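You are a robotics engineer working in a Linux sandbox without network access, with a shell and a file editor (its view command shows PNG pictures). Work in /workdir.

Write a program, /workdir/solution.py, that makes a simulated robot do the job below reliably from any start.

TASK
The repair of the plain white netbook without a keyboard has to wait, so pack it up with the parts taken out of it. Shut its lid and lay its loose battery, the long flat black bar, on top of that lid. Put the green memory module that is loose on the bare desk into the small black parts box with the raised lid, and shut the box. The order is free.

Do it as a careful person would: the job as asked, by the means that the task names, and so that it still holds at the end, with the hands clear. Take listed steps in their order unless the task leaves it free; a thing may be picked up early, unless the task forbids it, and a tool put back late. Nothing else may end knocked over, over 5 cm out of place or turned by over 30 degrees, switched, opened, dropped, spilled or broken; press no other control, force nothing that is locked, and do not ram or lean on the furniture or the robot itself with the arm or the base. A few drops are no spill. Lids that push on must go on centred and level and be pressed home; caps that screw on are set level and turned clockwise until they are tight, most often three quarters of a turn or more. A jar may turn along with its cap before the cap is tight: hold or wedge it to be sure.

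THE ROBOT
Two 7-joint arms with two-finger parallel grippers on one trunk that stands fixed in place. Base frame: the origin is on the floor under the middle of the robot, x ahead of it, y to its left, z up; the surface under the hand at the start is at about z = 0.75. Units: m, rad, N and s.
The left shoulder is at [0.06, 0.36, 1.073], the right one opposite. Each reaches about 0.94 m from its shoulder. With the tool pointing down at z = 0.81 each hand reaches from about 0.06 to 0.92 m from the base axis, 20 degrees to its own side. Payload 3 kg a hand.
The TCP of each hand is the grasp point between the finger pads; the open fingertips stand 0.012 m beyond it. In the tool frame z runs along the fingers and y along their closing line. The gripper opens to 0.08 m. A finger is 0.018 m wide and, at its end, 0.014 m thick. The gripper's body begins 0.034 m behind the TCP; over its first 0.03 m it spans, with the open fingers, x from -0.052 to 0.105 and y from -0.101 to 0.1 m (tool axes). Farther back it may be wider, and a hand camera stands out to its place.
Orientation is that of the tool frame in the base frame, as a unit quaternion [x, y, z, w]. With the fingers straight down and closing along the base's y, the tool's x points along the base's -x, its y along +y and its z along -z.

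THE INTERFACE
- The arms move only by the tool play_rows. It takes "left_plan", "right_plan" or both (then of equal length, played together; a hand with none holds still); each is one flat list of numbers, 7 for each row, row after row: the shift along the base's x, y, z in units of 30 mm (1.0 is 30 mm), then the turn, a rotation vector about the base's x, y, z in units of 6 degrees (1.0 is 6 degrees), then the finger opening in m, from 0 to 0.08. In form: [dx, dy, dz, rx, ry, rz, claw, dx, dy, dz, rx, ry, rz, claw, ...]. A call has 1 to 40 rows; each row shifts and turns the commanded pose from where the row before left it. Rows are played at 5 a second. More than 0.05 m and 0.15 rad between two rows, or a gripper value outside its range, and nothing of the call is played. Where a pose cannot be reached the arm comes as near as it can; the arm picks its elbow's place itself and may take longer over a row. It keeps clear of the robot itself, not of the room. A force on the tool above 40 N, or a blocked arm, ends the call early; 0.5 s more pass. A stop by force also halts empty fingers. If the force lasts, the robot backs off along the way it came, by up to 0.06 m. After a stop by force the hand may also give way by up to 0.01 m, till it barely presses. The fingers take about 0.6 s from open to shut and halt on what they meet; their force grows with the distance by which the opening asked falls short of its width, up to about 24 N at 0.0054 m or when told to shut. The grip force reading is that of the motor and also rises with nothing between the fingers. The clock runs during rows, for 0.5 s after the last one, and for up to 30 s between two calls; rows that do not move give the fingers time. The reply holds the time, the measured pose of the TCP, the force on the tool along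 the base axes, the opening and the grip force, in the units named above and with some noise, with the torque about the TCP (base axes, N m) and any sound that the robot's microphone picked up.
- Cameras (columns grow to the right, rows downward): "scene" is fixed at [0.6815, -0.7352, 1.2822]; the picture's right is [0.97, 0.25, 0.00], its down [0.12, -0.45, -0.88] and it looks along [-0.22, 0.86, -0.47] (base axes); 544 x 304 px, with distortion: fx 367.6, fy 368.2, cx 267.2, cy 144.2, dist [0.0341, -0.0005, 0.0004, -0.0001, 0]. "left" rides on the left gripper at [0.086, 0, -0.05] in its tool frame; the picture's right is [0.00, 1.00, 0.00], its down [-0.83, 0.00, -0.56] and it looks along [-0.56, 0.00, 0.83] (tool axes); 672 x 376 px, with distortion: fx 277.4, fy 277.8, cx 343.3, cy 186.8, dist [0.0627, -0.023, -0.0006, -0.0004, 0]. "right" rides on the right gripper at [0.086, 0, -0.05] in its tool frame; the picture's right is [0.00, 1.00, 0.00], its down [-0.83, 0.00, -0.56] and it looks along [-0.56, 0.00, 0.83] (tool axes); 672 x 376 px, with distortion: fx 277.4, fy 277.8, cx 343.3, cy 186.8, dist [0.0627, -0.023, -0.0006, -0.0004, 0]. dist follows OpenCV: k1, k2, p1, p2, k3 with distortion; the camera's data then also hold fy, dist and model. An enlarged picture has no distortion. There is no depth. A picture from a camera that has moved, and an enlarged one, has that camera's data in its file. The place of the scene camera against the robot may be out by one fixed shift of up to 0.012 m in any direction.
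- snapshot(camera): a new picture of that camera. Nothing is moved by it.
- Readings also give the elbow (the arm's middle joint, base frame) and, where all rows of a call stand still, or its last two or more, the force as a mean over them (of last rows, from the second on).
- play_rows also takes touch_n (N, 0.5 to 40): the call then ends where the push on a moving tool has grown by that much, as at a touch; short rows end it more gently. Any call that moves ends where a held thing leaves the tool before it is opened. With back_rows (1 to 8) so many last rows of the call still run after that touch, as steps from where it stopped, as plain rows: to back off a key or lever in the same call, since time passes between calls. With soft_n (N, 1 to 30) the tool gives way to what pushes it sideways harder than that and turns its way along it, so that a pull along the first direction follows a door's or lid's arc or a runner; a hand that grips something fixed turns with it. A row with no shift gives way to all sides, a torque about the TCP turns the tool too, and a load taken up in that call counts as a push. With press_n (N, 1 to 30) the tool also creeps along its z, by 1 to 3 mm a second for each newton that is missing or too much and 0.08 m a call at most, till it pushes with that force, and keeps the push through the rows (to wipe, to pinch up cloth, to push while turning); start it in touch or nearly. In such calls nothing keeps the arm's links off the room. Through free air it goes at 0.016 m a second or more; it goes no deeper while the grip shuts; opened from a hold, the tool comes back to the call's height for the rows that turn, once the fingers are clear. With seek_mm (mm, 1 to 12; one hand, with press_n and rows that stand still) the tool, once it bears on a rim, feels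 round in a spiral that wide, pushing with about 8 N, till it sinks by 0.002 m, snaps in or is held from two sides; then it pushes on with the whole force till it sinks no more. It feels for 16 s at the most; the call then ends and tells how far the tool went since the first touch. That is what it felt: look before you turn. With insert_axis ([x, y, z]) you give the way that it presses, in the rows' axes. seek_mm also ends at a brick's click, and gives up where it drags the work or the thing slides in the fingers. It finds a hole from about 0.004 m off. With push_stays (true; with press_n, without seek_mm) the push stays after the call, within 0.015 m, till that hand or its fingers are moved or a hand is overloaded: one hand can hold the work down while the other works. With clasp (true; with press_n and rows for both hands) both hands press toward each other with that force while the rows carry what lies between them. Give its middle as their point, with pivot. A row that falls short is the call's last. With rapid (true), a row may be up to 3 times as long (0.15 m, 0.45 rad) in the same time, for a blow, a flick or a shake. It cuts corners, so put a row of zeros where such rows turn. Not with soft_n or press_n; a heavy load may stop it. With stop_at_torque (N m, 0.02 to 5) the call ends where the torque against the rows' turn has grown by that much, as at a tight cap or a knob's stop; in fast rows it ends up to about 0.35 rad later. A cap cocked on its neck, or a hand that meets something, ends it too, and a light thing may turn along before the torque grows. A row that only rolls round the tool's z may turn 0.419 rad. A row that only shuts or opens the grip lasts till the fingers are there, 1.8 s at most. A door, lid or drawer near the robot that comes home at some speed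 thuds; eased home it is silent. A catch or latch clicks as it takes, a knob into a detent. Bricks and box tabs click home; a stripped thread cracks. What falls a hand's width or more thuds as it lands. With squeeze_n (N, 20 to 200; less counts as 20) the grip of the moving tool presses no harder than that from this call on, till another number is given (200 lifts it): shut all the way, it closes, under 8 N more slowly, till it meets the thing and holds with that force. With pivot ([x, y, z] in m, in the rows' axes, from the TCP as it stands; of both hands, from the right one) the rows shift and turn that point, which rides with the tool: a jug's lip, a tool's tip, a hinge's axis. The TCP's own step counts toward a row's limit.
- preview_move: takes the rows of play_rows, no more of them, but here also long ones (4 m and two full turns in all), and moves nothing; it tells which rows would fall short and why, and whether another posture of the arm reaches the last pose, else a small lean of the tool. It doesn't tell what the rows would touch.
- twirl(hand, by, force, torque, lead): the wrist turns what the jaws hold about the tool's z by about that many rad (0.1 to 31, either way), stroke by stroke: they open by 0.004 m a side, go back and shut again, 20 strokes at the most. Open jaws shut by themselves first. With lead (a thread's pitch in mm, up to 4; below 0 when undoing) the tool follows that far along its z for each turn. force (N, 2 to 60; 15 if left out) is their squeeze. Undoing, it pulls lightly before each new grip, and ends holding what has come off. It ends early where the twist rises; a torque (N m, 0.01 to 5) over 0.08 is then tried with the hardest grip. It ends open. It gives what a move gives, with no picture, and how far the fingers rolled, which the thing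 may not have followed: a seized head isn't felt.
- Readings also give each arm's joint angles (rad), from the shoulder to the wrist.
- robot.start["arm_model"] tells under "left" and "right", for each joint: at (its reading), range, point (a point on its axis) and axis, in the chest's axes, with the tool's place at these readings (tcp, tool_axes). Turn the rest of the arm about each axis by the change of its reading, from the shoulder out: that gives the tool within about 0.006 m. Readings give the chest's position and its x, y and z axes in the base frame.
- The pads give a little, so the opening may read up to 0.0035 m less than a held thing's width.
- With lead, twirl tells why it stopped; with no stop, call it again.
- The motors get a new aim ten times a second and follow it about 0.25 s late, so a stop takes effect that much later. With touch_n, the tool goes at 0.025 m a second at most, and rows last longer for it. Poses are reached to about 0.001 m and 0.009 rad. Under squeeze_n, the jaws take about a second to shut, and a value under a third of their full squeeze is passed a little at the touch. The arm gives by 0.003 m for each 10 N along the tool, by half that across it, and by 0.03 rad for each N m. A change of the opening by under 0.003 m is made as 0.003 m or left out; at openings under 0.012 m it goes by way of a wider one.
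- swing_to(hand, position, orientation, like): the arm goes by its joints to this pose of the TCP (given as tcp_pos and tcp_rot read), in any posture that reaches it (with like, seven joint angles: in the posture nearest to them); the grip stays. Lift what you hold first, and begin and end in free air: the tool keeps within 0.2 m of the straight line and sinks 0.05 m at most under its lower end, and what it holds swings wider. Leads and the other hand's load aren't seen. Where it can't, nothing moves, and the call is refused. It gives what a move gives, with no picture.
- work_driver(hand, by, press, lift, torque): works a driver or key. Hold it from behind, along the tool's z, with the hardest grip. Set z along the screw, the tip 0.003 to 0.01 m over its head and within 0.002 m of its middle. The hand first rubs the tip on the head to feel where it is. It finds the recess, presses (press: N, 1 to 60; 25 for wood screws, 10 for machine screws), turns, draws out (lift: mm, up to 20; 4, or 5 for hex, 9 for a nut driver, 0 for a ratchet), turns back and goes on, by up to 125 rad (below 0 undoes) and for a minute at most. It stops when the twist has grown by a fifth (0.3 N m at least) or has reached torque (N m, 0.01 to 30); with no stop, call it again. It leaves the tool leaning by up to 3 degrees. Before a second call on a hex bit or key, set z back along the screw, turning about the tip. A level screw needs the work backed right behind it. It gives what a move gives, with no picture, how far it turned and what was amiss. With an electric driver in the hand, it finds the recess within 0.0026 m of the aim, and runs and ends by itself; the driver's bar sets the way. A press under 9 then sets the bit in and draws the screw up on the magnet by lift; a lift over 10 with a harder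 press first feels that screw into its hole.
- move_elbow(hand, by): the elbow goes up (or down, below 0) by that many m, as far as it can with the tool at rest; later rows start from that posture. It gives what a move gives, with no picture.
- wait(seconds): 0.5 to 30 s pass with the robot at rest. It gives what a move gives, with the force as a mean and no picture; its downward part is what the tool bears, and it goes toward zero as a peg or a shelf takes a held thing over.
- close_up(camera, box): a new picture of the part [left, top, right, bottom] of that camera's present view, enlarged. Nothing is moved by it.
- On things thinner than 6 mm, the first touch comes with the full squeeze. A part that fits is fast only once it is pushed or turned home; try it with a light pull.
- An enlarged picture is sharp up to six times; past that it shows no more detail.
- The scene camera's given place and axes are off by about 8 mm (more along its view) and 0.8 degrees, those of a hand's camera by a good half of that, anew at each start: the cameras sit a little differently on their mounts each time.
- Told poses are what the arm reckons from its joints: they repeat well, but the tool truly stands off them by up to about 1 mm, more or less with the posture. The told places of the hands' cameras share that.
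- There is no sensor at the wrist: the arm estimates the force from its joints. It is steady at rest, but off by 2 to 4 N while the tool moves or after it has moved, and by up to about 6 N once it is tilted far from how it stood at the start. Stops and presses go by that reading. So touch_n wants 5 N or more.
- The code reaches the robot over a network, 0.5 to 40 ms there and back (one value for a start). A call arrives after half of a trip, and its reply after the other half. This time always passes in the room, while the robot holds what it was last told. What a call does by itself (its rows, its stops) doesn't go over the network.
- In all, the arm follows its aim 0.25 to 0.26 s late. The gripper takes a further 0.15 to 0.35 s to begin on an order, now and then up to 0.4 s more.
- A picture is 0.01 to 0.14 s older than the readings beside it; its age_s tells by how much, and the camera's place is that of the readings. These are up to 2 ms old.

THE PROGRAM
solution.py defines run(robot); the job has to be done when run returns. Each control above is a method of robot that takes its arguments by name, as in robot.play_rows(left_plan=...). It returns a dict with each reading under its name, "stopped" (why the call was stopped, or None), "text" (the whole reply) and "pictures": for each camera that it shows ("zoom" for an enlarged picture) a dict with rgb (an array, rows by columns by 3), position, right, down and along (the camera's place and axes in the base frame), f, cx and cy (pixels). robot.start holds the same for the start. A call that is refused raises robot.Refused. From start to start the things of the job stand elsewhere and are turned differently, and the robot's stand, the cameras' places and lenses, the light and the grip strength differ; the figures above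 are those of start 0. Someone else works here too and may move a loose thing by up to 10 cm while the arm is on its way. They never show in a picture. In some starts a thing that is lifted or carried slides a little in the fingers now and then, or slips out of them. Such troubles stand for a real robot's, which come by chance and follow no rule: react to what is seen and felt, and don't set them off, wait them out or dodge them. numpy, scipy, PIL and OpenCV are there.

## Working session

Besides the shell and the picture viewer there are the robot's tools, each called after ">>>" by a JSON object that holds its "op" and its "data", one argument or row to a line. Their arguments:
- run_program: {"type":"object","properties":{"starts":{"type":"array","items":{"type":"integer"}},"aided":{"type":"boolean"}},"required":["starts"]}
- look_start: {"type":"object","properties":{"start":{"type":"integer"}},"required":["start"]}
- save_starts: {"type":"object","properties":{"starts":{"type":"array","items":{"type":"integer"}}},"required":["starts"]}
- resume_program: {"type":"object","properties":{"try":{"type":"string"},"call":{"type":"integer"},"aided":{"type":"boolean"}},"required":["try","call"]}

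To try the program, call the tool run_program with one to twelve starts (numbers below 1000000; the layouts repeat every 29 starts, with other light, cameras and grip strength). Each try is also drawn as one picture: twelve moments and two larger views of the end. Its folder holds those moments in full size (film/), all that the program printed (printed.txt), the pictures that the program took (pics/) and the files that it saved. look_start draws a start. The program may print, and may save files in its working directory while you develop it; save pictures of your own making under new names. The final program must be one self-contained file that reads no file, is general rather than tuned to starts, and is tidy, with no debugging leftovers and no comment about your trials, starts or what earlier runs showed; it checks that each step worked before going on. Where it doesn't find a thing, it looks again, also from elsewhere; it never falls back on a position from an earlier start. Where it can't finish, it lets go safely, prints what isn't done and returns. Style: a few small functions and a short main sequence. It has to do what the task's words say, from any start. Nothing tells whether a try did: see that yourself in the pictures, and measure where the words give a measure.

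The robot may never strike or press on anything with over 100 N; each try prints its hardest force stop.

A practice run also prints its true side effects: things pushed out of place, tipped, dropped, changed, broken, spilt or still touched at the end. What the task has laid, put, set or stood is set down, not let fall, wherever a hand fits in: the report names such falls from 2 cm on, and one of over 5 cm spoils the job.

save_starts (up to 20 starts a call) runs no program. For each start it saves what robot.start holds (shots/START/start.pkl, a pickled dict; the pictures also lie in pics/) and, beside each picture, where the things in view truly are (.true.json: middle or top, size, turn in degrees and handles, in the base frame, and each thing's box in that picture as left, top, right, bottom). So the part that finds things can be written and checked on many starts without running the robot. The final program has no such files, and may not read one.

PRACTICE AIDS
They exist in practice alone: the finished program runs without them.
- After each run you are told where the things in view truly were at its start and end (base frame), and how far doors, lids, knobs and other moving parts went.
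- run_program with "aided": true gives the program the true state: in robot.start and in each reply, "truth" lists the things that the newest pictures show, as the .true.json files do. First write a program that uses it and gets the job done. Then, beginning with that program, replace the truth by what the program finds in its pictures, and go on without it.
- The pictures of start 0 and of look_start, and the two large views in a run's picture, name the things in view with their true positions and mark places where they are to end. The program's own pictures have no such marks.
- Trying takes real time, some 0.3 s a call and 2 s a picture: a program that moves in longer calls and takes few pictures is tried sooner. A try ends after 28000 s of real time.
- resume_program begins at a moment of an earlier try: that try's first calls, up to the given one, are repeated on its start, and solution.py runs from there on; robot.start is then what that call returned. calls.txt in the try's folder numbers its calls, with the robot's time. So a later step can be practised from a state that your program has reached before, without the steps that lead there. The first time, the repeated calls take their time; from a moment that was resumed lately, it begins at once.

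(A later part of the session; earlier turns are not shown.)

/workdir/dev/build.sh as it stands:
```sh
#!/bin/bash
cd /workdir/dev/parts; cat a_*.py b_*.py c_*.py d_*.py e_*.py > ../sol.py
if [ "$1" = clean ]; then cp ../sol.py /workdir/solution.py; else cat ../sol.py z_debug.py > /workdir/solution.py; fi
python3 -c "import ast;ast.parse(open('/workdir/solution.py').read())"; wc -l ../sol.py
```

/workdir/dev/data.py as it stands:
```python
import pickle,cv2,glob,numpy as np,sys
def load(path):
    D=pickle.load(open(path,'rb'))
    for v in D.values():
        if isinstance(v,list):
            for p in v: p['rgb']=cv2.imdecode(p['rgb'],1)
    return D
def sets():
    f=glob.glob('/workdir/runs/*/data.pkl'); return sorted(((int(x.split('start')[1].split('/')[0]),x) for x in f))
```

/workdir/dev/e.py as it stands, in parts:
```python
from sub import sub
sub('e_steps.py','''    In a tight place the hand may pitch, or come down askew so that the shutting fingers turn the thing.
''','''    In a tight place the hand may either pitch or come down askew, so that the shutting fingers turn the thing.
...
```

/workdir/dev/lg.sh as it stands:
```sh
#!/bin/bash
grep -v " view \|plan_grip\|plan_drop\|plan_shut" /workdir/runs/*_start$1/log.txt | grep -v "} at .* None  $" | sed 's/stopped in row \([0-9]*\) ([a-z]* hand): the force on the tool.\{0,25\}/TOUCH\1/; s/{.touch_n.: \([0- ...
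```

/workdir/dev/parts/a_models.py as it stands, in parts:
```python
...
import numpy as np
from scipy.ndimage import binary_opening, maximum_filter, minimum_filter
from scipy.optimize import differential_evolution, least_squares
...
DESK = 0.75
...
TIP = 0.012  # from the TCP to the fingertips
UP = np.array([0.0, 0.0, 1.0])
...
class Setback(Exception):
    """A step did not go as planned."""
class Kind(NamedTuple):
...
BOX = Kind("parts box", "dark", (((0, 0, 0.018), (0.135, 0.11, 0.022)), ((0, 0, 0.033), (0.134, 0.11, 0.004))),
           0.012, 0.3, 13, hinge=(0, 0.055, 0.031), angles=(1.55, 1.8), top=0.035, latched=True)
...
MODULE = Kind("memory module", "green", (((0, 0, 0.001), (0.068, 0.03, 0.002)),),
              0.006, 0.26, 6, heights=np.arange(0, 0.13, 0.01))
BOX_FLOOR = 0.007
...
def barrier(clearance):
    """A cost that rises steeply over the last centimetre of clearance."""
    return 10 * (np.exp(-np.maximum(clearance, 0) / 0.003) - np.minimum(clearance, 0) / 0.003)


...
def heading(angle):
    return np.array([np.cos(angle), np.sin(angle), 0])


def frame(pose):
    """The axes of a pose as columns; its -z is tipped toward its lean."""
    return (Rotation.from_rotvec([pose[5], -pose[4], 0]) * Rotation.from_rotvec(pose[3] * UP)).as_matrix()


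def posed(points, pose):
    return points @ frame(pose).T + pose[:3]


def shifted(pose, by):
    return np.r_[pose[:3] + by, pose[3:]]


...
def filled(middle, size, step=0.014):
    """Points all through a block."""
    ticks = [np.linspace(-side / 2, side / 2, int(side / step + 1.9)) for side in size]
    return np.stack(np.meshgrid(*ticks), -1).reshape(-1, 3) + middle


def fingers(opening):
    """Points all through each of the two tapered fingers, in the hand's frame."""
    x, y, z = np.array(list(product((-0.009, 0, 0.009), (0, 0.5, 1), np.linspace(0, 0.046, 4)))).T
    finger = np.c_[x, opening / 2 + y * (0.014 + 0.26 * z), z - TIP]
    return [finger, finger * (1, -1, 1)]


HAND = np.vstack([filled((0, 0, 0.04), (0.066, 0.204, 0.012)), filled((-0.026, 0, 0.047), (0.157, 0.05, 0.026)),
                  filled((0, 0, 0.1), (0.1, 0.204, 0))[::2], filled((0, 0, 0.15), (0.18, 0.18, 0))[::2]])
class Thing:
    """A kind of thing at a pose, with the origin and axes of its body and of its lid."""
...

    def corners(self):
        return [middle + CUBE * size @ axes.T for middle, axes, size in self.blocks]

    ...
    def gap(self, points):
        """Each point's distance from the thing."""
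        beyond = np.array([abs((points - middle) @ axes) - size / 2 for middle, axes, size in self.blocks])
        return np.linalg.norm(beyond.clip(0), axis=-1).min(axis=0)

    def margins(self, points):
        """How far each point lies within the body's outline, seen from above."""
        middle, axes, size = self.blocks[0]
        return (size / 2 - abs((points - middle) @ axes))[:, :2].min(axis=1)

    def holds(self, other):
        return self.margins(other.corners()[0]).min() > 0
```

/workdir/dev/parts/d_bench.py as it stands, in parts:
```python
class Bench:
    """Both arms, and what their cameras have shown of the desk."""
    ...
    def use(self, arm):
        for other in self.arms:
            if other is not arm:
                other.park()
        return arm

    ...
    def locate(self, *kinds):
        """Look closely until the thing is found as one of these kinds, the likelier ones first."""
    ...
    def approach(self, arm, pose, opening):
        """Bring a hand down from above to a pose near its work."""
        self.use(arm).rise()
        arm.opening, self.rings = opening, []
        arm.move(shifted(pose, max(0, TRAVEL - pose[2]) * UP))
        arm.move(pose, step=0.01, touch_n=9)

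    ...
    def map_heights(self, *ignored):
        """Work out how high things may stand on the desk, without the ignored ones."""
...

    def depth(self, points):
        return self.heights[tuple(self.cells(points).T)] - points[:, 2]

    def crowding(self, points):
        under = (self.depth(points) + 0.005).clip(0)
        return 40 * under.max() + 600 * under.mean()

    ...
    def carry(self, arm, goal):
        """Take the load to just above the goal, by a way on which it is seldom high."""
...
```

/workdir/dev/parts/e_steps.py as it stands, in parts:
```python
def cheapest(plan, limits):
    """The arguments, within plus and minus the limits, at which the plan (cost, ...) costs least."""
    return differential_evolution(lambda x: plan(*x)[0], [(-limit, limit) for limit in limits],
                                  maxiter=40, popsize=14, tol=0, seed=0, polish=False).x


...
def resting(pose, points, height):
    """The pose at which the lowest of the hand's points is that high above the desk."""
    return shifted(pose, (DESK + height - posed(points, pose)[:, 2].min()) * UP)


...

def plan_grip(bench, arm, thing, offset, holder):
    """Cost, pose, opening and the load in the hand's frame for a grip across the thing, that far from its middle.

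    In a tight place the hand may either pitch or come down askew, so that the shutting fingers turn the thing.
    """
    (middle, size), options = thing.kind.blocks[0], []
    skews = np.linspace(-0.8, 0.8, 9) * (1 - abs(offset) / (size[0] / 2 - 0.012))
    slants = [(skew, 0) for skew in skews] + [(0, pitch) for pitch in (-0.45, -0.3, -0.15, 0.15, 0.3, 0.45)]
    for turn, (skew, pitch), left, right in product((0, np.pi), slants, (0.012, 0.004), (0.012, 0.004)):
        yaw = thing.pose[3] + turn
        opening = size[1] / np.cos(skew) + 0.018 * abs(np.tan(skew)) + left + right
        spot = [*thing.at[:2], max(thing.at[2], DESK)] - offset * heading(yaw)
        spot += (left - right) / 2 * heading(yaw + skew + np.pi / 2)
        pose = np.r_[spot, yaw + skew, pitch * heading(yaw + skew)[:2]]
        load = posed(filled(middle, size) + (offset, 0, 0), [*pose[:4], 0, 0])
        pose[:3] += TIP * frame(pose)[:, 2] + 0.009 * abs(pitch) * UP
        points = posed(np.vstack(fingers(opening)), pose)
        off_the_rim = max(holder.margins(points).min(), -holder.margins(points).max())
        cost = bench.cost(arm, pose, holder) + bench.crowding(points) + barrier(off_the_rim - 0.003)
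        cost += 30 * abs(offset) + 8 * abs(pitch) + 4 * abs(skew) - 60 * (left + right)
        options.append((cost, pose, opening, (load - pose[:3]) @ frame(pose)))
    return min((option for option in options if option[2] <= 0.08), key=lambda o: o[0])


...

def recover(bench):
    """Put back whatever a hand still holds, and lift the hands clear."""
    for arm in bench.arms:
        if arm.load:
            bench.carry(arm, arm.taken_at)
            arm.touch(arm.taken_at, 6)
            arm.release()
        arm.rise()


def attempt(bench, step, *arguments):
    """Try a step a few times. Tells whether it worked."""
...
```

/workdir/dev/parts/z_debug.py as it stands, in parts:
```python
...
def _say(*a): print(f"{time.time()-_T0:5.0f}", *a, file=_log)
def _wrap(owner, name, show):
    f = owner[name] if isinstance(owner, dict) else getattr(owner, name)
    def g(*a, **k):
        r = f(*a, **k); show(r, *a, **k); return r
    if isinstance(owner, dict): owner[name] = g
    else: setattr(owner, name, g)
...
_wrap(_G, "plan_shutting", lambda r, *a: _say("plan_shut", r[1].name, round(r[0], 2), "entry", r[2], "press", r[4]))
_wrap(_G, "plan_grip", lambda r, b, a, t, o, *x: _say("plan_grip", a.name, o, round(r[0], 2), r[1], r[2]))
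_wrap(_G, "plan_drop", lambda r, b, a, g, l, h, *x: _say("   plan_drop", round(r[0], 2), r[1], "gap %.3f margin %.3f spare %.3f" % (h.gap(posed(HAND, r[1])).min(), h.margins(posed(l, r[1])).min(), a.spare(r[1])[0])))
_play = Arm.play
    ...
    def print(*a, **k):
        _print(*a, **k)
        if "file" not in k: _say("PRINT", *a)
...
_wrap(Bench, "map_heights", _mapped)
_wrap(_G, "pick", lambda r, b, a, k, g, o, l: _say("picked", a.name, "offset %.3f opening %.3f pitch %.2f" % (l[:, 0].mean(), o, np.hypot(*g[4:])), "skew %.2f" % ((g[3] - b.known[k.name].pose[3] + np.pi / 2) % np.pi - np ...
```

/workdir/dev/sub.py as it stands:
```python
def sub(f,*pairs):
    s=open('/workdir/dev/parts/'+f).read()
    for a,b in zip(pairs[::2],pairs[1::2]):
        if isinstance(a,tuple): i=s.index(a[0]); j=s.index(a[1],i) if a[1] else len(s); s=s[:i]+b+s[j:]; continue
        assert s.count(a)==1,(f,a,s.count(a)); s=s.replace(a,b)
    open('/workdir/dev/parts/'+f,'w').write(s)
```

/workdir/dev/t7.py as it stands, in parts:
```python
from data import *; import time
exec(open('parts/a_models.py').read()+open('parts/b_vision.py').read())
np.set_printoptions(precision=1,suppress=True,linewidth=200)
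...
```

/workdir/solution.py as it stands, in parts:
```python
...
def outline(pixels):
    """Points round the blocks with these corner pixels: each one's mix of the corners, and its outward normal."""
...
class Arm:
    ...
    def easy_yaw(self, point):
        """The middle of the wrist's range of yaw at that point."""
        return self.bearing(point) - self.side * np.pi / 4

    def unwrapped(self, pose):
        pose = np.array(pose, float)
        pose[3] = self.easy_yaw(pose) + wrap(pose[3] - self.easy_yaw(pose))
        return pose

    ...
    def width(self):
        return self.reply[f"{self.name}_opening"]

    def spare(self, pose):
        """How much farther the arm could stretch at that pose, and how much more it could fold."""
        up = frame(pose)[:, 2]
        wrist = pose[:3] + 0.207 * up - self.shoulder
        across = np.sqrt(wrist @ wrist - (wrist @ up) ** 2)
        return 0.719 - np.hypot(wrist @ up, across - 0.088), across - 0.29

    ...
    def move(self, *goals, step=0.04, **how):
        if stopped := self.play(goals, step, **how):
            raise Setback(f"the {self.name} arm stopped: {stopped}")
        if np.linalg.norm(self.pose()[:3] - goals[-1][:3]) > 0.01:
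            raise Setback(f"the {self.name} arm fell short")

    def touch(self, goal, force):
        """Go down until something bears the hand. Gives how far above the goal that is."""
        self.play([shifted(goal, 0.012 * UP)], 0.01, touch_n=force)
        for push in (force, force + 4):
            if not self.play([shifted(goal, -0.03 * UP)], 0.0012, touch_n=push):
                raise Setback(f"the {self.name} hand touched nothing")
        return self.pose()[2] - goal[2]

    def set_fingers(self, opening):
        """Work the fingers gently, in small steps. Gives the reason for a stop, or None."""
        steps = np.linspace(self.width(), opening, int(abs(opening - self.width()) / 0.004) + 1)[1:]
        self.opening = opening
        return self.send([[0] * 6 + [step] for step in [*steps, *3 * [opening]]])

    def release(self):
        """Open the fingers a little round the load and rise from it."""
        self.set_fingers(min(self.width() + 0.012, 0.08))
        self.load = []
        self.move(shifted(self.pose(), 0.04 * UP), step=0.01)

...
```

```bash
cd /workdir/dev; ./lg.sh 653 200 | tail -42 | head -30; echo; sed -n '88,135p' ../runs/031_start653/calls.txt | tr '\n' ';'; echo; sed -n '85,200p' ../runs/031_start655/calls.txt | tr '\n' ';' | sed 's/ s play_rows/p/g; s/ s snapshot/S/g'; echo; cat t13.py; ls
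```

```text
 19 find netbook 6 views r 0.48 -> 217 [ 0.319 0.199 0.752 5.221 0.003 -0.004 2.346]
 29 find netbook 3 views r 0.13 -> 214 [ 0.32 0.201 0.751 5.223 0. -0.003 2.345]
 56 play left t 99.6 tn12 at [ 0.319 0.205 0.801 -2.494 -0.049 0.057] F [-2.0, -1.8, 0.9] open 0.0 TOUCH14
 57 play left t 100.8 tn16 at [ 0.319 0.205 0.801 -2.494 -0.046 0.056] F [-2.1, -1.5, 1.2] open 0.0 TOUCH4
 67 find netbook 3 views r 0.13 -> 211 [ 0.319 0.2 0.752 5.219 0.006 -0.005 -0.022]
 68 find battery 6 views r 0.48 -> 145 [ 0.55 -0.227 0.746 0.004 0.004 0. -0. ]
 79 find battery 3 views r 0.13 -> 149 [ 0.55 -0.225 0.744 0.005 0.001 -0. 0. ]
 98 play left t 172.6 tn6 at [ 0.551 -0.226 0.763 0.004 0. 0. ] F [0.8, -0.4, -1.2] open 0.0698 TOUCH13
 98 play left t 174.4 tn10 at [ 0.55 -0.226 0.763 0.004 0. 0. ] F [0.9, -0.6, -1.8] open 0.0698 TOUCH6
 102 picked left offset 0.000 opening 0.070 pitch 0.00 skew 0.00
 108 play left t 190.6 tn6 at [ 0.319 0.2 0.809 -0.709 -0.024 -0.002] F [-0.6, -1.9, -2.7] open 0.0461 TOUCH8
 109 play left t 191.6 tn10 at [ 0.319 0.2 0.809 -0.707 -0.024 -0.002] F [0.2, -2.2, -3.7] open 0.0461 TOUCH3
 119 find netbook 3 views r 0.13 -> 211 [ 0.317 0.198 0.752 2.077 -0.001 -0.009 -0. ]
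 121 find battery 3 views r 0.13 -> 142 [ 0.318 0.2 0.79 2.444 0.006 -0.004 0. ]
 123 find box 6 views r 0.48 -> 191 [ 0.764 -0.036 0.75 1.646 -0.002 -0.002 1.733]
 144 find box 6 views r 0.13 -> 351 [ 0.762 -0.037 0.75 1.636 -0.007 0.007 1.749]
 146 find module 6 views r 0.48 -> 21 [ 0.341 -0.154 0.747 1.572 0.001 0. 0. ]
 155 find module 3 views r 0.13 -> 62 [ 0.34 -0.15 0.742 1.582 0. -0.001 0. ]
 171 play right t 298.0 tn6 at [ 0.341 -0.16 0.762 1.582 -0.006 -0. ] F [0.9, 0.5, -0.7] open 0.054 TOUCH13
 172 play right t 299.4 tn10 at [ 0.341 -0.16 0.762 1.581 0. -0. ] F [1.1, 0.6, -1.1] open 0.054 TOUCH5
 175 PRINT Setback: the module is not in the fingers
 194 find box 6 views r 0.13 -> 355 [ 0.762 -0.036 0.75 1.643 -0.005 0.004 1.741]
 202 find module 3 views r 0.13 -> 18 [ 0.282 -0.205 0.746 1.471 0.001 0. -0. ]
 221 play left t 399.5 tn6 at [ 0.283 -0.185 0.763 -1.668 -0.003 -0.003] F [0.3, -1.2, -1.2] open 0.054 TOUCH13
 222 play left t 401.0 tn10 at [ 0.283 -0.185 0.762 -1.666 -0. -0.003] F [-0.2, -0.9, -1.3] open 0.054 TOUCH5
 224 picked left offset 0.019 opening 0.054 pitch 0.00 skew 0.00
 234 play left t 418.7 tn6 at [ 0.78 -0.04 0.774 -3.075 0.152 -0.115] F [1.3, 0.0, -1.5] open 0.0299 TOUCH19
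 235 play left t 420.5 tn10 at [ 0.78 -0.04 0.774 -3.075 0.152 -0.113] F [1.8, -0.2, -1.4] open 0.0299 TOUCH7
 258 find box 6 views r 0.13 -> 323 [ 0.759 -0.029 0.75 1.632 -0.008 0.003 1.746]
 260 find module 6 views r 0.13 -> 125 [ 0.762 -0.039 0.765 0.043 0. -0. 0. ]

88 274.7 s snapshot;89 278.8 s play_rows;90 278.9 s snapshot;91 283.0 s play_rows;92 283.0 s snapshot;93 296.3 s play_rows;94 302.1 s play_rows;95 305.2 s play_rows;96 307.7 s play_rows;97 309.1 s play_rows;98 310.0 s play_rows;99 314.2 s play_rows;100 316.3 s play_rows;101 318.0 s play_rows;102 320.2 s play_rows;103 323.3 s play_rows;104 324.6 s swing_to;105 329.0 s play_rows;106 329.0 s snapshot;107 333.2 s play_rows;108 333.2 s snapshot;109 337.4 s play_rows;110 337.4 s snapshot;111 343.4 s play_rows;112 345.3 s swing_to;113 349.3 s play_rows;114 349.4 s snapshot;115 353.5 s play_rows;116 353.6 s snapshot;117 357.7 s play_rows;118 357.8 s snapshot;119 367.5 s play_rows;120 367.5 s snapshot;121 371.7 s play_rows;122 371.7 s snapshot;123 375.9 s play_rows;124 375.9 s snapshot;125 390.7 s play_rows;126 396.5 s play_rows;127 398.6 s play_rows;128 400.0 s play_rows;129 401.5 s play_rows;130 403.6 s play_rows;131 406.7 s play_rows;132 407.9 s swing_to;133 412.2 s play_rows;134 412.3 s snapshot;135 416.4 s play_rows;
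85 260.1p;86 260.1S;87 272.4p;88 272.4S;89 276.5p;90 276.5S;91 280.7p;92 280.7S;93 297.1p;94 298.6 s swing_to;95 302.5p;96 308.2p;97 311.3p;98 314.5p;99 315.9p;100 316.9p;101 321.2p;102 322.6p;103 324.9p;104 329.4p;105 329.5S;106 333.6p;107 333.6S;108 337.8p;109 337.8S;110 343.5p;111 344.9 s swing_to;112 349.2p;113 349.2S;114 353.4p;115 353.4S;116 357.6p;117 357.6S;118 366.3p;119 368.0 s swing_to;120 371.9p;121 371.9S;122 376.1p;123 376.1S;124 380.2p;125 380.2S;126 386.8p;127 389.1 s swing_to;128 392.2p;129 392.2S;130 396.3p;131 396.4S;132 400.5p;133 400.5S;134 419.1p;135 420.5 s swing_to;136 428.0p;137 433.9p;138 436.9p;139 440.1p;140 441.7p;141 442.6p;142 446.5p;143 447.7p;144 452.3p;145 453.4p;146 459.9p;147 459.9S;148 464.1p;149 464.1S;150 468.2p;151 468.2S;152 474.2p;153 474.9 s swing_to;154 479.2p;155 479.2S;156 483.4p;157 483.4S;158 487.5p;159 487.5S;160 505.7p;161 507.4 s swing_to;162 511.3p;163 516.4p;164 518.1p;165 522.6p;166 522.6S;167 526.8p;168 526.8S;169 530.9p;170 530.9S;171 536.9p;172 537.6 s swing_to;173 541.9p;174 541.9S;175 546.1p;176 546.1S;177 550.2p;178 550.2S;179 558.4p;180 560.1 s swing_to;181 564.0p;182 564.0S;183 568.1p;184 568.1S;185 572.3p;186 572.3S;187 578.0p;188 580.0 s swing_to;189 584.1p;190 584.1S;191 588.3p;192 588.3S;193 592.4p;194 592.5S;195 608.2p;196 610.2 s swing_to;197 614.0p;198 618.9p;199 620.4p;200 624.9p;
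# offline planner check over all layouts with a carved relief
from data import *; import time
exec(open('sol.py').read()); np.set_printoptions(precision=3,suppress=True,linewidth=200)
L=[(.734,-.015,65),(.811,.061,3),(.803,-.073,138),(.749,-.025,51),(.784,.034,39),(.738,-.014,-67),(.783,-.054,92),(.831,.012,173),(.848,-.02,45),(.828,-.008,-9),(.817,-.021,-127),(.783,.002,4),(.777,-.043,-84),(.81,-.024,60),(.799,-.022,97),(.763,-.036,94),(.782,.006,-2),(.784,.017,98),(.84,-.063,165),(.825,-.045,21),(.795,.04,-170),(.845,-.001,-11),(.835,-.056,-10),(.731,-.017,101),(.805,-.005,4),(.748,-.056,-175),(.837,-.055,-132),(.81,-.062,157),(.769,-.024,42)]
SH={1:(0,.05),4:(0,.05),17:(0,.05),7:(.05,.05),20:(.05,.05),8:(.05,0),9:(.1,0),21:(.1,0),22:(.1,0)}
class R: start=pickle.load(open(glob.glob('/workdir/shots/0/start.pkl')[0],'rb'))
def mkview(p,o=.08):
    Rm=Rotation.from_quat(p['quat']).as_matrix()*[-1,1,-1]
    return View(p['hand'],p).without([p['tcp']+b@Rm.T for b in fingers(o)],24)
def carved():
    B=Bench(R); D=load(dict(sets())[101])
    for v in [mkview(p) for t in('over','net','bat','box','mod') for p in D[t]]:
        for i,l in enumerate(B.LEVELS):
            px=v.project(B.GRID+l*UP); B.free[i]+=v.read('bare',px)[0]+.6*(l>.038)*v.read('white',px)[0]
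    x,y=B.GRID[...,0],B.GRID[...,1]
    B.free[:,(x>.66)&(x<.95)&(y>-.17)&(y<.07)]=5
    B.free[:,(x>.27)&(x<.53)&(y>.12)&(y<.4)]=5
    B.free[:,(x>.3)&(x<.38)&(y>-.2)&(y<-.1)]=5
    return B.free
try: FREE=np.load('free.npy')
except OSError: FREE=carved(); np.save('free.npy',FREE)
FREE[:,178:]=0
def bench(n):
    B=Bench(R); s=np.array(SH.get(n,(0,0))); B.free=np.roll(FREE,np.int32(np.rint(s/.005)),(1,2))
    T=lambda k,x,y,yaw,a=0,s=s: Thing(k,[x+s[0],y+s[1],DESK,np.radians(yaw),0,0,a])
    B.known={'netbook':T(NETBOOK,.32,.202,-61),'battery':T(BATTERY,.55,-.225,0),'memory module':T(MODULE,.34,-.15,-90),'parts box':T(BOX,*L[n],1.55 if n==17 else 1.75,(0,0))}
    return B
def mod(B,n,tag='',name='memory module',hn='parts box',z=BOX_FLOOR):
    t,h=B.known[name],B.known[hn]
    c,arm,grip,op,load,drop=min(plan_transfers(B,t,h,z),key=lambda p:sum(p[0])); under=B.depth(posed(HAND,drop)).max()
    arm.pose=lambda: arm.unwrapped(grip); arm.width=lambda: .03; arm.load=[load]; P=[]; arm.move=lambda *g,**k: P.extend(g); t0=time.time(); B.carry(arm,drop)
    Ls=[posed(load,p) for p in P]; over=max(l[:,2].mean() for l in Ls if h.margins(l).max()>-.01)-DESK-z
    print(f'{n:2d}{tag} mod {sum(c):5.2f} {c[0]:.1f} {arm.name:5s} off {load[:,0].mean():.3f} op {op:.3f} pitch {np.hypot(*grip[4:]):.2f} gap {h.gap(posed(HAND,drop)).min():.3f} under {under:.3f} margin {h.margins(posed(load,drop)).min():.3f} spare {arm.spare(drop)[0]:.3f} dyaw {wrap(drop[3]-arm.easy_yaw(drop)):.2f} lean {np.hypot(*drop[4:]):.2f} fall {posed(load,drop)[:,2].mean()-DESK-z:.3f} | over {over:.3f} top {max(l[:,2].mean() for l in Ls)-DESK:.3f} pathgap {min(h.gap(posed(HAND,p)).min() for p in P):.3f} via {np.degrees(np.arctan2(*(P[14]-drop)[1::-1])):.0f} {time.time()-t0:.1f}s',flush=True)
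def lid(B,n,name='parts box'):
    h=B.known[name]; B.map_heights(h); d=B.depth
    c,arm,entry,sweep,press=min((plan_shutting(B,a,h) for a in B.arms),key=lambda p:p[0])
    st=[h.opened(a) for a in np.linspace(h.angle,.25,13)]
    print(f'{n:2d} lid {c:5.2f} {arm.name:5s} gap {min(s.gap(posed(HAND,p)).min() for s,p in zip(st,sweep)):.3f} under {max(d(posed(HAND,p)).max() for p in sweep+[entry,press]):.3f} spare {min(arm.spare(p)[0] for p in sweep+[entry]):.3f} dyaw {wrap(entry[3]-arm.easy_yaw(entry)):.2f} rel {np.degrees(wrap(entry[3]-h.pose[3])):.0f} lean {np.hypot(*entry[4:]):.2f} along {(press[:3]-h.at)@h.axes[:,0]:.3f}',flush=True)
if __name__=='__main__':
  for n in range(29):
    t0=time.time(); B=bench(n); {'mod':mod,'lid':lid}[sys.argv[1]](B,n)
  print(time.time()-t0)
base0.py
build.sh
collect.py
crop.py
data.py
e.py
free.npy
lg.sh
lid.txt
maps.py
mc0.npy
mc0.txt
mc1.npy
mc1.txt
mod.txt
mont.py
mounts.pkl
parts
parts_bak_030
probe.py
sol.py
sol_t16.py
sub.py
t1.py
t10.py
t11.py
t12.py
t13.py
t14.py
t15.py
t16.py
t17.py
t18.py
t19.py
t2.py
t3.py
t4.py
t5.py
t6.py
t7.py
t8.py
t9.py
tab.py
v.py
vis.py
```

```bash
cd /workdir/runs; grep -E "plan_grip|PRINT|picked|find memory|SLIP" 032_start653/log.txt | tail -28 | cut -c1-170; echo;  grep -E "plan_grip|PRINT|picked|find memory|SLIP" 032_start655/log.txt | tail -52 | cut -c1-170
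```

```text
   86 plan_grip right 0.036 1.11 [ 0.514 -0.229  0.762  0.005  0.     0.   ] 0.062
  102 picked left offset 0.000 opening 0.070 pitch 0.00 skew 0.00
  146 find memory module 6 views r 0.48 -> 21 [ 0.341 -0.154  0.747  1.572  0.001  0.     0.   ]
  155 find memory module 3 views r 0.13 -> 62 [ 0.34  -0.15   0.742  1.582  0.    -0.001  0.   ]
  155 plan_grip left 0.0 -0.49 [ 0.34  -0.15   0.762  4.724  0.    -0.   ] 0.05399999999999999
  156 plan_grip left -0.009714285714285715 -0.2 [ 0.34  -0.16   0.762  4.724  0.    -0.   ] 0.05399999999999999
  157 plan_grip left 0.009714285714285715 -0.2 [ 0.34  -0.14   0.762  4.724  0.    -0.   ] 0.05399999999999999
  157 plan_grip left -0.01942857142857143 0.09 [ 0.34  -0.169  0.762  4.724  0.    -0.   ] 0.05399999999999999
  158 plan_grip left 0.01942857142857143 0.09 [ 0.34  -0.131  0.762  4.724  0.    -0.   ] 0.05399999999999999
  159 plan_grip right 0.0 -0.49 [ 0.34  -0.15   0.762  1.582 -0.     0.   ] 0.05399999999999999
  160 plan_grip right -0.009714285714285715 -0.2 [ 0.34  -0.14   0.762  1.582 -0.     0.   ] 0.05399999999999999
  161 plan_grip right 0.009714285714285715 -0.2 [ 0.34  -0.16   0.762  1.582 -0.     0.   ] 0.05399999999999999
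  162 plan_grip right -0.01942857142857143 0.09 [ 0.34  -0.131  0.762  1.582 -0.     0.   ] 0.05399999999999999
  162 plan_grip right 0.01942857142857143 0.09 [ 0.34  -0.169  0.762  1.582 -0.     0.   ] 0.05399999999999999
  175 PRINT Setback: the memory module is not in the fingers
  202 find memory module 3 views r 0.13 -> 18 [ 0.282 -0.205  0.746  1.471  0.001  0.    -0.   ]
  202 plan_grip left 0.0 -0.49 [ 0.282 -0.205  0.762  4.613 -0.    -0.   ] 0.05399999999999999
  203 plan_grip left -0.009714285714285715 -0.2 [ 0.281 -0.214  0.762  4.613 -0.    -0.   ] 0.05399999999999999
  204 plan_grip left 0.009714285714285715 -0.2 [ 0.283 -0.195  0.762  4.613 -0.    -0.   ] 0.05399999999999999
  205 plan_grip left -0.01942857142857143 0.09 [ 0.28  -0.224  0.762  4.613 -0.    -0.   ] 0.05399999999999999
  206 plan_grip left 0.01942857142857143 0.09 [ 0.283 -0.185  0.762  4.613 -0.    -0.   ] 0.05399999999999999
  207 plan_grip right 0.0 0.73 [ 0.282 -0.203  0.763  1.471 -0.015 -0.149] 0.05399999999999999
  207 plan_grip right -0.009714285714285715 0.9 [ 0.283 -0.193  0.763  1.471 -0.015 -0.149] 0.05399999999999999
  208 plan_grip right 0.009714285714285715 1.92 [ 0.285 -0.213  0.763  1.471 -0.015 -0.149] 0.046
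  209 plan_grip right -0.01942857142857143 1.18 [ 0.284 -0.183  0.763  1.471 -0.015 -0.149] 0.05399999999999999
  210 plan_grip right 0.01942857142857143 2.46 [ 0.28  -0.22   0.764  1.471 -0.03  -0.299] 0.05399999999999999
  224 picked left offset 0.019 opening 0.054 pitch 0.00 skew 0.00
  260 find memory module 6 views r 0.13 -> 125 [ 0.762 -0.039  0.765  0.043  0.    -0.     0.   ]

  144 find memory module 6 views r 0.48 -> 25 [ 0.339 -0.1    0.75   1.583  0.001 -0.    -0.   ]
  153 find memory module 3 views r 0.13 -> 64 [ 0.339 -0.1    0.739  1.568 -0.    -0.     0.   ]
  153 plan_grip left 0.0 -0.49 [ 0.339 -0.1    0.762  4.709 -0.    -0.   ] 0.05399999999999999
  154 plan_grip left -0.009714285714285715 -0.2 [ 0.339 -0.109  0.762  4.709 -0.    -0.   ] 0.05399999999999999
  155 plan_grip left 0.009714285714285715 -0.2 [ 0.339 -0.09   0.762  4.709 -0.    -0.   ] 0.05399999999999999
  156 plan_grip left -0.01942857142857143 0.09 [ 0.339 -0.119  0.762  4.709 -0.    -0.   ] 0.05399999999999999
  157 plan_grip left 0.01942857142857143 0.09 [ 0.339 -0.08   0.762  4.709 -0.    -0.   ] 0.05399999999999999
  157 plan_grip right 0.0 -0.49 [ 0.339 -0.1    0.762  1.568  0.     0.   ] 0.05399999999999999
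  158 plan_grip right -0.009714285714285715 -0.2 [ 0.339 -0.09   0.762  1.568  0.     0.   ] 0.05399999999999999
  159 plan_grip right 0.009714285714285715 -0.2 [ 0.339 -0.109  0.762  1.568  0.     0.   ] 0.05399999999999999
  160 plan_grip right -0.01942857142857143 0.09 [ 0.339 -0.08   0.762  1.568  0.     0.   ] 0.05399999999999999
  161 plan_grip right 0.01942857142857143 0.09 [ 0.339 -0.119  0.762  1.568  0.     0.   ] 0.05399999999999999
  174 picked left offset 0.019 opening 0.054 pitch 0.00 skew 0.00
  176 play left t 310.2 {} at [ 0.432 -0.079  0.817 -1.997  0.026 -0.055] F [-0.1, -0.3, -0.4] open 0.0186 SLIP  
  176 PRINT Setback: the left hand lost what it held
  214 find memory module 6 views r 0.13 -> 93 [ 0.367 -0.087  0.745  1.475  0.002 -0.    -0.   ]
  214 plan_grip left 0.0 0.48 [ 0.363 -0.086  0.762  4.617 -0.    -0.   ] 0.046
  215 plan_grip left -0.009714285714285715 0.28 [ 0.363 -0.096  0.762  4.617 -0.    -0.   ] 0.046
  216 plan_grip left 0.009714285714285715 0.89 [ 0.364 -0.077  0.762  4.617 -0.    -0.   ] 0.046
  217 plan_grip left -0.01942857142857143 0.57 [ 0.362 -0.106  0.762  4.617 -0.    -0.   ] 0.046
  218 plan_grip left 0.01942857142857143 2.35 [ 0.365 -0.067  0.762  4.57  -0.    -0.   ] 0.046874990036545314
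  219 plan_grip right 0.0 0.48 [ 0.363 -0.086  0.762  1.475  0.     0.   ] 0.046
  220 plan_grip right -0.009714285714285715 0.89 [ 0.364 -0.077  0.762  1.475  0.     0.   ] 0.046
  220 plan_grip right 0.009714285714285715 0.28 [ 0.363 -0.096  0.762  1.475  0.     0.   ] 0.046
  221 plan_grip right -0.01942857142857143 2.35 [ 0.365 -0.067  0.762  1.429  0.     0.   ] 0.046874990036545314
  222 plan_grip right 0.01942857142857143 0.57 [ 0.362 -0.106  0.762  1.475  0.     0.   ] 0.046
  238 PRINT Setback: the memory module is not in the fingers
  277 find memory module 6 views r 0.13 -> 87 [ 0.368 -0.086  0.742  1.466  0.     0.001 -0.   ]
  277 plan_grip left 0.0 2.07 [ 0.368 -0.086  0.762  4.207 -0.    -0.   ] 0.048181410788784074
  278 plan_grip left -0.009714285714285715 0.28 [ 0.363 -0.095  0.762  4.607 -0.    -0.   ] 0.046
  279 plan_grip left 0.009714285714285715 3.22 [ 0.363 -0.097  0.762  1.801 -0.     0.   ] 0.05403406272317547
  279 plan_grip left -0.01942857142857143 0.57 [ 0.361 -0.105  0.762  4.607 -0.    -0.   ] 0.046
  280 plan_grip left 0.01942857142857143 4.24 [ 0.366 -0.066  0.762  4.514 -0.    -0.   ] 0.04781967099527214
  281 plan_grip right 0.0 2.07 [ 0.368 -0.086  0.762  1.066  0.     0.   ] 0.048181410788784074
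  282 plan_grip right -0.009714285714285715 2.83 [ 0.363 -0.094  0.762  4.161 -0.    -0.   ] 0.05788781180555372
  283 plan_grip right 0.009714285714285715 0.28 [ 0.363 -0.095  0.762  1.466  0.     0.   ] 0.046
  284 plan_grip right -0.01942857142857143 4.24 [ 0.366 -0.066  0.762  1.372  0.     0.   ] 0.04781967099527214
  285 plan_grip right 0.01942857142857143 0.57 [ 0.361 -0.105  0.762  1.466  0.     0.   ] 0.046
  302 PRINT Setback: the memory module is not in the fingers
  340 find memory module 6 views r 0.13 -> 87 [ 0.367 -0.086  0.741  1.452 -0.     0.001  0.   ]
  340 plan_grip left 0.0 1.91 [ 0.367 -0.086  0.762  3.994 -0.    -0.   ] 0.07266331198551997
  341 plan_grip left -0.009714285714285715 0.28 [ 0.362 -0.095  0.762  4.594 -0.    -0.   ] 0.046
  342 plan_grip left 0.009714285714285715 3.09 [ 0.366 -0.095  0.762  1.005  0.     0.   ] 0.06588781180555373
  343 plan_grip left -0.01942857142857143 0.57 [ 0.361 -0.105  0.762  4.594 -0.    -0.   ] 0.046
  344 plan_grip left 0.01942857142857143 5.22 [ 0.361 -0.105  0.762  1.546  0.     0.   ] 0.04781967099527214
  345 plan_grip right 0.0 1.91 [ 0.367 -0.086  0.762  0.852  0.     0.   ] 0.07266331198551997
  345 plan_grip right -0.009714285714285715 2.33 [ 0.366 -0.095  0.762  4.147 -0.    -0.   ] 0.06588781180555373
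  346 plan_grip right 0.009714285714285715 0.28 [ 0.362 -0.095  0.762  1.452  0.     0.   ] 0.046
  347 plan_grip right -0.01942857142857143 6.68 [ 0.361 -0.104  0.762  4.5   -0.    -0.   ] 0.04781967099527214
  348 plan_grip right 0.01942857142857143 0.57 [ 0.361 -0.105  0.762  1.452  0.     0.   ] 0.046
  363 picked left offset 0.010 opening 0.066 pitch 0.00 skew -0.45
  396 find memory module 6 views r 0.13 -> 88 [ 0.777  0.018  0.764  0.131 -0.001 -0.001 -0.   ]
```

```bash
cd /workdir/runs; grep -v " view \|plan_drop\|plan_grip" 032_start655/log.txt | awk '$1>=170 && $1<=366' | cut -c1-200; awk '$2>385 && $2<520' 032_start655/calls.txt | tr '\n' ';' | sed 's/ s play_rows/p/g; s/ s snapshot/S/g'
```

```text
  170 play left t 298.1 {'touch_n': 6} at [ 0.34  -0.08   0.774 -1.574  0.001 -0.001] F [-0.3, 0.4, 1.6] open 0.0536 None  
  171 play left t 301.4 {'touch_n': 6} at [ 0.34  -0.08   0.762 -1.574  0.001 -0.001] F [0.1, -0.3, 0.9] open 0.0536 stopped in row 14 (left hand): the force on the tool changed by as muc  
  172 play left t 302.9 {'touch_n': 10} at [ 0.341 -0.08   0.762 -1.574 -0.    -0.003] F [0.2, 1.4, 1.1] open 0.0536 stopped in row 5 (left hand): the force on the tool changed by as much  
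  174 picked left offset 0.019 opening 0.054 pitch 0.00 skew 0.00
  175 play left t 309.0 {} at [ 0.34  -0.08   0.777 -1.576  0.001 -0.001] F [0.6, 0.0, -2.3] open 0.0299 None  
  176 play left t 310.2 {} at [ 0.432 -0.079  0.817 -1.997  0.026 -0.055] F [-0.1, -0.3, -0.4] open 0.0186 SLIP  
  176 PRINT Setback: the left hand lost what it held
  194 find parts box 6 views r 0.13 -> 241 [0.781 0.017 0.749 1.72  0.003 0.    1.534]
  214 find memory module 6 views r 0.13 -> 93 [ 0.367 -0.087  0.745  1.475  0.002 -0.    -0.   ]
  232 play left t 416.2 {'touch_n': 9} at [ 0.365 -0.075  0.832 -1.668 -0.001  0.001] F [-0.4, 0.1, 0.3] open 0.046 None  
  233 play left t 419.2 {'touch_n': 6} at [ 0.364 -0.077  0.774 -1.668 -0.001  0.001] F [0.5, 0.9, 1.3] open 0.046 None  
  234 play left t 421.2 {'touch_n': 6} at [ 0.364 -0.076  0.767 -1.668 -0.001  0.001] F [-0.7, 0.5, 0.6] open 0.046 stopped in row 7 (left hand): the force on the tool changed by as much  
  235 play left t 423.2 {'touch_n': 10} at [ 0.364 -0.077  0.765 -1.66   0.011  0.002] F [-1.4, -0.3, 1.4] open 0.0458 stopped in row 8 (left hand): the force on the tool changed by as much  
  238 PRINT Setback: the memory module is not in the fingers
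  256 find parts box 6 views r 0.13 -> 265 [0.781 0.016 0.749 1.718 0.002 0.004 1.532]
  277 find memory module 6 views r 0.13 -> 87 [ 0.368 -0.086  0.742  1.466  0.     0.001 -0.   ]
  295 play left t 537.5 {'touch_n': 9} at [ 0.366 -0.066  0.832 -1.771  0.004  0.001] F [0.5, 0.5, 1.1] open 0.0481 None  
  296 play left t 540.5 {'touch_n': 6} at [ 0.366 -0.066  0.774 -1.771 -0.003  0.003] F [0.5, 0.4, 1.2] open 0.0481 None  
  297 play left t 542.0 {'touch_n': 6} at [ 0.365 -0.067  0.772 -1.771  0.002  0.001] F [0.2, -0.1, 1.2] open 0.0478 stopped in row 5 (left hand): the force on the tool changed by as much  
  298 play left t 543.7 {'touch_n': 10} at [ 0.365 -0.067  0.77  -1.771  0.007  0.001] F [-1.1, -1.5, 1.7] open 0.0478 stopped in row 6 (left hand): the force on the tool changed by as much  
  302 PRINT Setback: the memory module is not in the fingers
  320 find parts box 6 views r 0.13 -> 239 [0.781 0.016 0.749 1.718 0.002 0.    1.534]
  340 find memory module 6 views r 0.13 -> 87 [ 0.367 -0.086  0.741  1.452 -0.     0.001  0.   ]
  358 play left t 659.3 {'touch_n': 9} at [ 0.367 -0.094  0.833  1.002  0.     0.   ] F [1.5, -1.3, 1.1] open 0.0658 None  
  359 play left t 662.4 {'touch_n': 6} at [ 0.366 -0.095  0.774  1.012 -0.001  0.002] F [1.6, -0.6, 0.0] open 0.0658 None  
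  360 play left t 665.6 {'touch_n': 6} at [ 0.367 -0.096  0.762  1.012 -0.001  0.002] F [0.8, -0.1, 0.6] open 0.0655 stopped in row 13 (left hand): the force on the tool changed by as muc  
  360 play left t 667.2 {'touch_n': 10} at [ 0.367 -0.097  0.762  1.012 -0.001  0.002] F [0.5, -0.2, 0.0] open 0.0658 stopped in row 6 (left hand): the force on the tool changed by as much  
  363 picked left offset 0.010 opening 0.066 pitch 0.00 skew -0.45
  364 play left t 675.8 {} at [ 0.366 -0.096  0.816  1.003 -0.001  0.002] F [0.6, -1.0, -1.8] open 0.0299 None  
133 388.1p;134 388.1S;135 405.0p;136 406.6 s swing_to;137 410.5p;138 416.2p;139 419.2p;140 421.2p;141 423.2p;142 424.2p;143 427.8p;144 430.1p;145 431.8p;146 433.9p;147 438.4p;148 438.4S;149 442.6p;150 442.6S;151 446.7p;152 446.7S;153 452.7p;154 454.0 s swing_to;155 458.3p;156 458.3S;157 462.4p;158 462.4S;159 466.6p;160 466.6S;161 474.6p;162 476.3 s swing_to;163 480.2p;164 480.2S;165 484.4p;166 484.4S;167 488.6p;168 488.6S;169 495.1p;170 497.6 s swing_to;171 500.7p;172 500.7S;173 504.9p;174 504.9S;175 509.0p;176 509.0S;
```

```bash
cd /workdir/dev; python3 - <<'EOF'
from sub import sub
sub('a_models.py',
 'from scipy.ndimage import binary_opening, maximum_filter, minimum_filter',
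 'from scipy.ndimage import binary_opening, distance_transform_edt, maximum_filter, minimum_filter',
 '''    def corners(self):''',
 '''    def crosswise(self):
        """The same block, with its length taken as its width."""
        middle, (length, width, height) = self.kind.blocks[0]
        kind = self.kind._replace(blocks=((middle, (width, length, height)),))
        return Thing(kind, [*self.at, self.pose[3] + np.pi / 2, *self.pose[4:]])

    def corners(self):''')
sub('d_bench.py',
 '''    def depth(self, points):''',
 '''    def clearing(self, arm):
        """A roomy patch of bare desk within easy reach of the arm."""
        room = distance_transform_edt((self.free[0] > 1.5) & (self.heights <= DESK)) * self.CELL
        reach = np.linalg.norm((self.GRID - arm.shoulder)[..., :2], axis=-1)
        best = np.unravel_index(np.argmax(room.clip(0, 0.07) - (reach - 0.52) ** 2), room.shape)
        patch = Kind("patch", "bare", (((0, 0, 0), (2 * room[best], 2 * room[best], 0)),), 0, 0, 0)
        return Thing(patch, [*self.GRID[best], 0, 0, 0, 0])

    def depth(self, points):''')
sub('e_steps.py', ('def plan_grip(', 'def recover('), '''class Grip(NamedTuple):
    cost: float
    arm: Arm = None
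    pose: np.ndarray = None
    opening: float = 0
    load: np.ndarray = None  # points all through the thing, in the hand's frame


def plan_grip(bench, arm, thing, offset, holder):
    """The easiest grip across the thing, that far from its middle.

    In a tight place the hand may either pitch or come down askew, so that the shutting fingers turn the thing.
    """
    (middle, size), grips = thing.kind.blocks[0], [Grip(np.inf)]
    skews = np.linspace(-0.8, 0.8, 9) * (1 - abs(offset) / (size[0] / 2 - 0.012))
    slants = [(skew, 0) for skew in skews] + [(0, pitch) for pitch in (-0.45, -0.3, -0.15, 0.15, 0.3, 0.45)]
    for turn, (skew, pitch), left, right in product((0, np.pi), slants, (0.012, 0.005), (0.012, 0.005)):
        opening = size[1] / np.cos(skew) + 0.018 * abs(np.tan(skew)) + left + right
        if opening > 0.08:
            continue
        yaw = thing.pose[3] + turn
        spot = [*thing.at[:2], max(thing.at[2], DESK)] - offset * heading(yaw)
        spot += (left - right) / 2 * heading(yaw + skew + np.pi / 2)
        pose = np.r_[spot, yaw + skew, pitch * heading(yaw + skew)[:2]]
        load = posed(filled(middle, size) + (offset, 0, 0), [*pose[:4], 0, 0])
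        pose[:3] += TIP * frame(pose)[:, 2] + 0.009 * abs(pitch) * UP
        points = posed(np.vstack(fingers(opening)), pose)
        off_the_rim = max(holder.margins(points).min(), -holder.margins(points).max())
        cost = bench.cost(arm, pose, holder) + bench.crowding(points) + barrier(off_the_rim - 0.003)
        cost += 30 * abs(offset) + 8 * abs(pitch) + 4 * abs(skew) - 60 * (left + right)
        grips.append(Grip(cost, arm, pose, opening, (load - pose[:3]) @ frame(pose)))
    return min(grips, key=lambda grip: grip.cost)


def plan_drop(bench, grip, holder, height):
    """Cost and pose for setting the load down well within the holder's outline."""
    arm, points = grip.arm, np.vstack([grip.load, *fingers(np.ptp(grip.load[:, 1]) + 0.012)])

    def plan(x, y, yaw, *lean):
        pose = resting(np.r_[holder.at + (x, y, 0), arm.easy_yaw(holder.at) + yaw, lean], points, height)
        cost = bench.cost(arm, pose, holder) + barrier(holder.margins(posed(points, pose)).min() - 0.009)
        laid = posed(grip.load, pose)
        cost += 80 * laid[:, 2].std() + 200 * np.sum((laid.mean(axis=0) - holder.at)[:2] ** 2)
        return cost + 0.1 * abs(pose[3] - arm.unwrapped(grip.pose)[3]) - 10 * holder.margins(laid).min(), pose

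    return plan(*cheapest(plan, (0.06, 0.06, 2.8, 0.4, 0.4)))


def plan_transfer(bench, thing, holder, height):
    """The grip and the drop: at the holder, or first on the bare desk if the thing is too hemmed in for that."""
    bench.map_heights(thing, holder)
    offsets = np.array([0, -1, 1, -2, 2]) * min(thing.kind.blocks[0][1][0] / 7, 0.018)
    grips = [plan_grip(bench, arm, thing, offset, holder) for arm, offset in product(bench.arms, offsets)]
    costs, drops = zip(*[plan_drop(bench, grip, holder, height) for grip in grips])
    best = np.argmin([grip.cost + cost for grip, cost in zip(grips, costs)])
    lengthwise = [plan_grip(bench, arm, thing.crosswise(), 0, holder) for arm in bench.arms]
    easiest = min(grips + lengthwise, key=lambda grip: grip.cost)
    if grips[best].cost + costs[best] > easiest.cost + min(costs) + 2:
        bench.map_heights()
        patch = bench.clearing(easiest.arm)
        if patch.margins(thing.at[None]) < 0 and patch.blocks[0][2][0] > thing.blocks[0][2][0] + 0.02:
            return easiest, plan_drop(bench, easiest, patch, 0)[1]
    return grips[best], drops[best]


def pick(bench, kind, grip):
    """Feel down beside the thing to what it lies on, and grip it."""
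    arm = grip.arm
    bench.approach(arm, shifted(grip.pose, 0.07 * UP), grip.opening)
    if arm.touch(grip.pose, 6) > 0.016:
        raise Setback(f"a finger came down on something near the {kind.name}")
    arm.move(shifted(arm.pose(), kind.blocks[0][1][2] / 5 * UP))
    if arm.set_fingers(0) or abs(arm.width() - np.ptp(grip.load[:, 1])) > 0.005:
        arm.release()
        raise Setback(f"the {kind.name} is not in the fingers")
    arm.load, arm.taken_at = [grip.load], arm.pose()
    return arm


def stow(bench, kind, holder_kind, height):
    """Set a thing down at that height within the holder's outline, and see that it lies there."""
    holder, thing = bench.locate(holder_kind), bench.locate(kind)
    grip, drop = plan_transfer(bench, thing, holder, height)
    if holder.holds(thing) and grip.cost > 8:
        print(f"The {kind.name} has slipped into its place, where no hand gets at it.")
        return
    arm = pick(bench, kind, grip)
    try:
        bench.carry(arm, drop)
        if arm.touch(drop, 6) > 0.016:
            raise Setback(f"something is in the way of the {kind.name}")
    finally:
        bench.known[kind.name] = Thing(kind, [*arm.pose()[:2], DESK, drop[3], 0, 0, 0])
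    arm.release()
    if not bench.locate(holder_kind).holds(bench.locate(kind)):
        raise Setback(f"the {kind.name} is not in its place yet")


''')
sub('z_debug.py',
 '''_say("plan_grip", a.name, o, round(r[0], 2), r[1], r[2]))''', '''_say("plan_grip", a.name, round(o, 3), t.kind.blocks[0][1][1], round(r.cost, 2), r.pose, round(r.opening, 3)))''',
 '''lambda r, b, a, g, l, h, *x: _say("   plan_drop", round(r[0], 2), r[1], "gap %.3f margin %.3f spare %.3f" % (h.gap(posed(HAND, r[1])).min(), h.margins(posed(l, r[1])).min(), a.spare(r[1])[0])))''',
 '''lambda r, b, g, h, *x: _say("   plan_drop", h.kind.name, round(r[0], 2), r[1], "gap %.3f margin %.3f spare %.3f" % (h.gap(posed(HAND, r[1])).min(), h.margins(posed(g.load, r[1])).min(), g.arm.spare(r[1])[0])))''',
 ('_wrap(_G, "pick"', ''), '''_wrap(_G, "plan_transfer", lambda r, b, t, *x: _say("chosen", r[0].arm.name, "cost %.2f offset %.3f opening %.3f pitch %.2f" % (r[0].cost, r[0].load[:, 0].mean(), r[0].opening, np.hypot(*r[0].pose[4:])), "skew %.2f" % ((r[0].pose[3] - t.pose[3] + np.pi / 2) % np.pi - np.pi / 2), "to", r[1]))
_wrap(Bench, "clearing", lambda r, s, a: (_say("clearing", a.name, r.at, r.blocks[0][2]), np.save("free0.npy", s.free[0]), np.save("heights.npy", s.heights)))
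''')
EOF
./build.sh
python3 - <<'EOF'
import pickle
s=pickle.load(open('/workdir/shots/0/start.pkl','rb'))
am={k:{'point':[list(map(float,p)) for p in s['arm_model'][k]['point']]} for k in ('left','right')}
open('/workdir/dev/resume.py','w').write(f'''

_run_logged = run
def _resumed(robot):
    robot.start.setdefault("arm_model", {am!r})
    bench = Bench(robot)
    for arm in bench.arms: arm.reply = dict(robot.start)
    robot.start["left_joint angles"], robot.start["right_joint angles"] = {s['left_joint angles']!r}, {s['right_joint angles']!r}
    attempt(bench, stow, MODULE, BOX, BOX_FLOOR) and attempt(bench, shut, BOX)
    attempt(bench, lambda bench: bench.use(None))
_run = _resumed
''')
EOF
cat resume.py | cut -c1-200; cat resume.py >> ../solution.py
```

```text
729 ../sol.py


_run_logged = run
def _resumed(robot):
    robot.start.setdefault("arm_model", {'left': {'point': [[0.06, 0.36, 0.0], [0.06, 0.36, 0.0], [-0.0593, 0.3645, 0.2926], [0.0167, 0.3573, 0.3237], [0.4064, 0.3239, 0.2877], [0.4064, 0.3239, 0.2877
    bench = Bench(robot)
    for arm in bench.arms: arm.reply = dict(robot.start)
    robot.start["left_joint angles"], robot.start["right_joint angles"] = [0.038, -0.387, 0.052, 2.262, 0.021, 1.267, 0.08], [0.248, 0.106, 0.087, 1.801, -0.01, 1.236, 0.337]
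    attempt(bench, stow, MODULE, BOX, BOX_FLOOR) and attempt(bench, shut, BOX)
    attempt(bench, lambda bench: bench.use(None))
_run = _resumed
```

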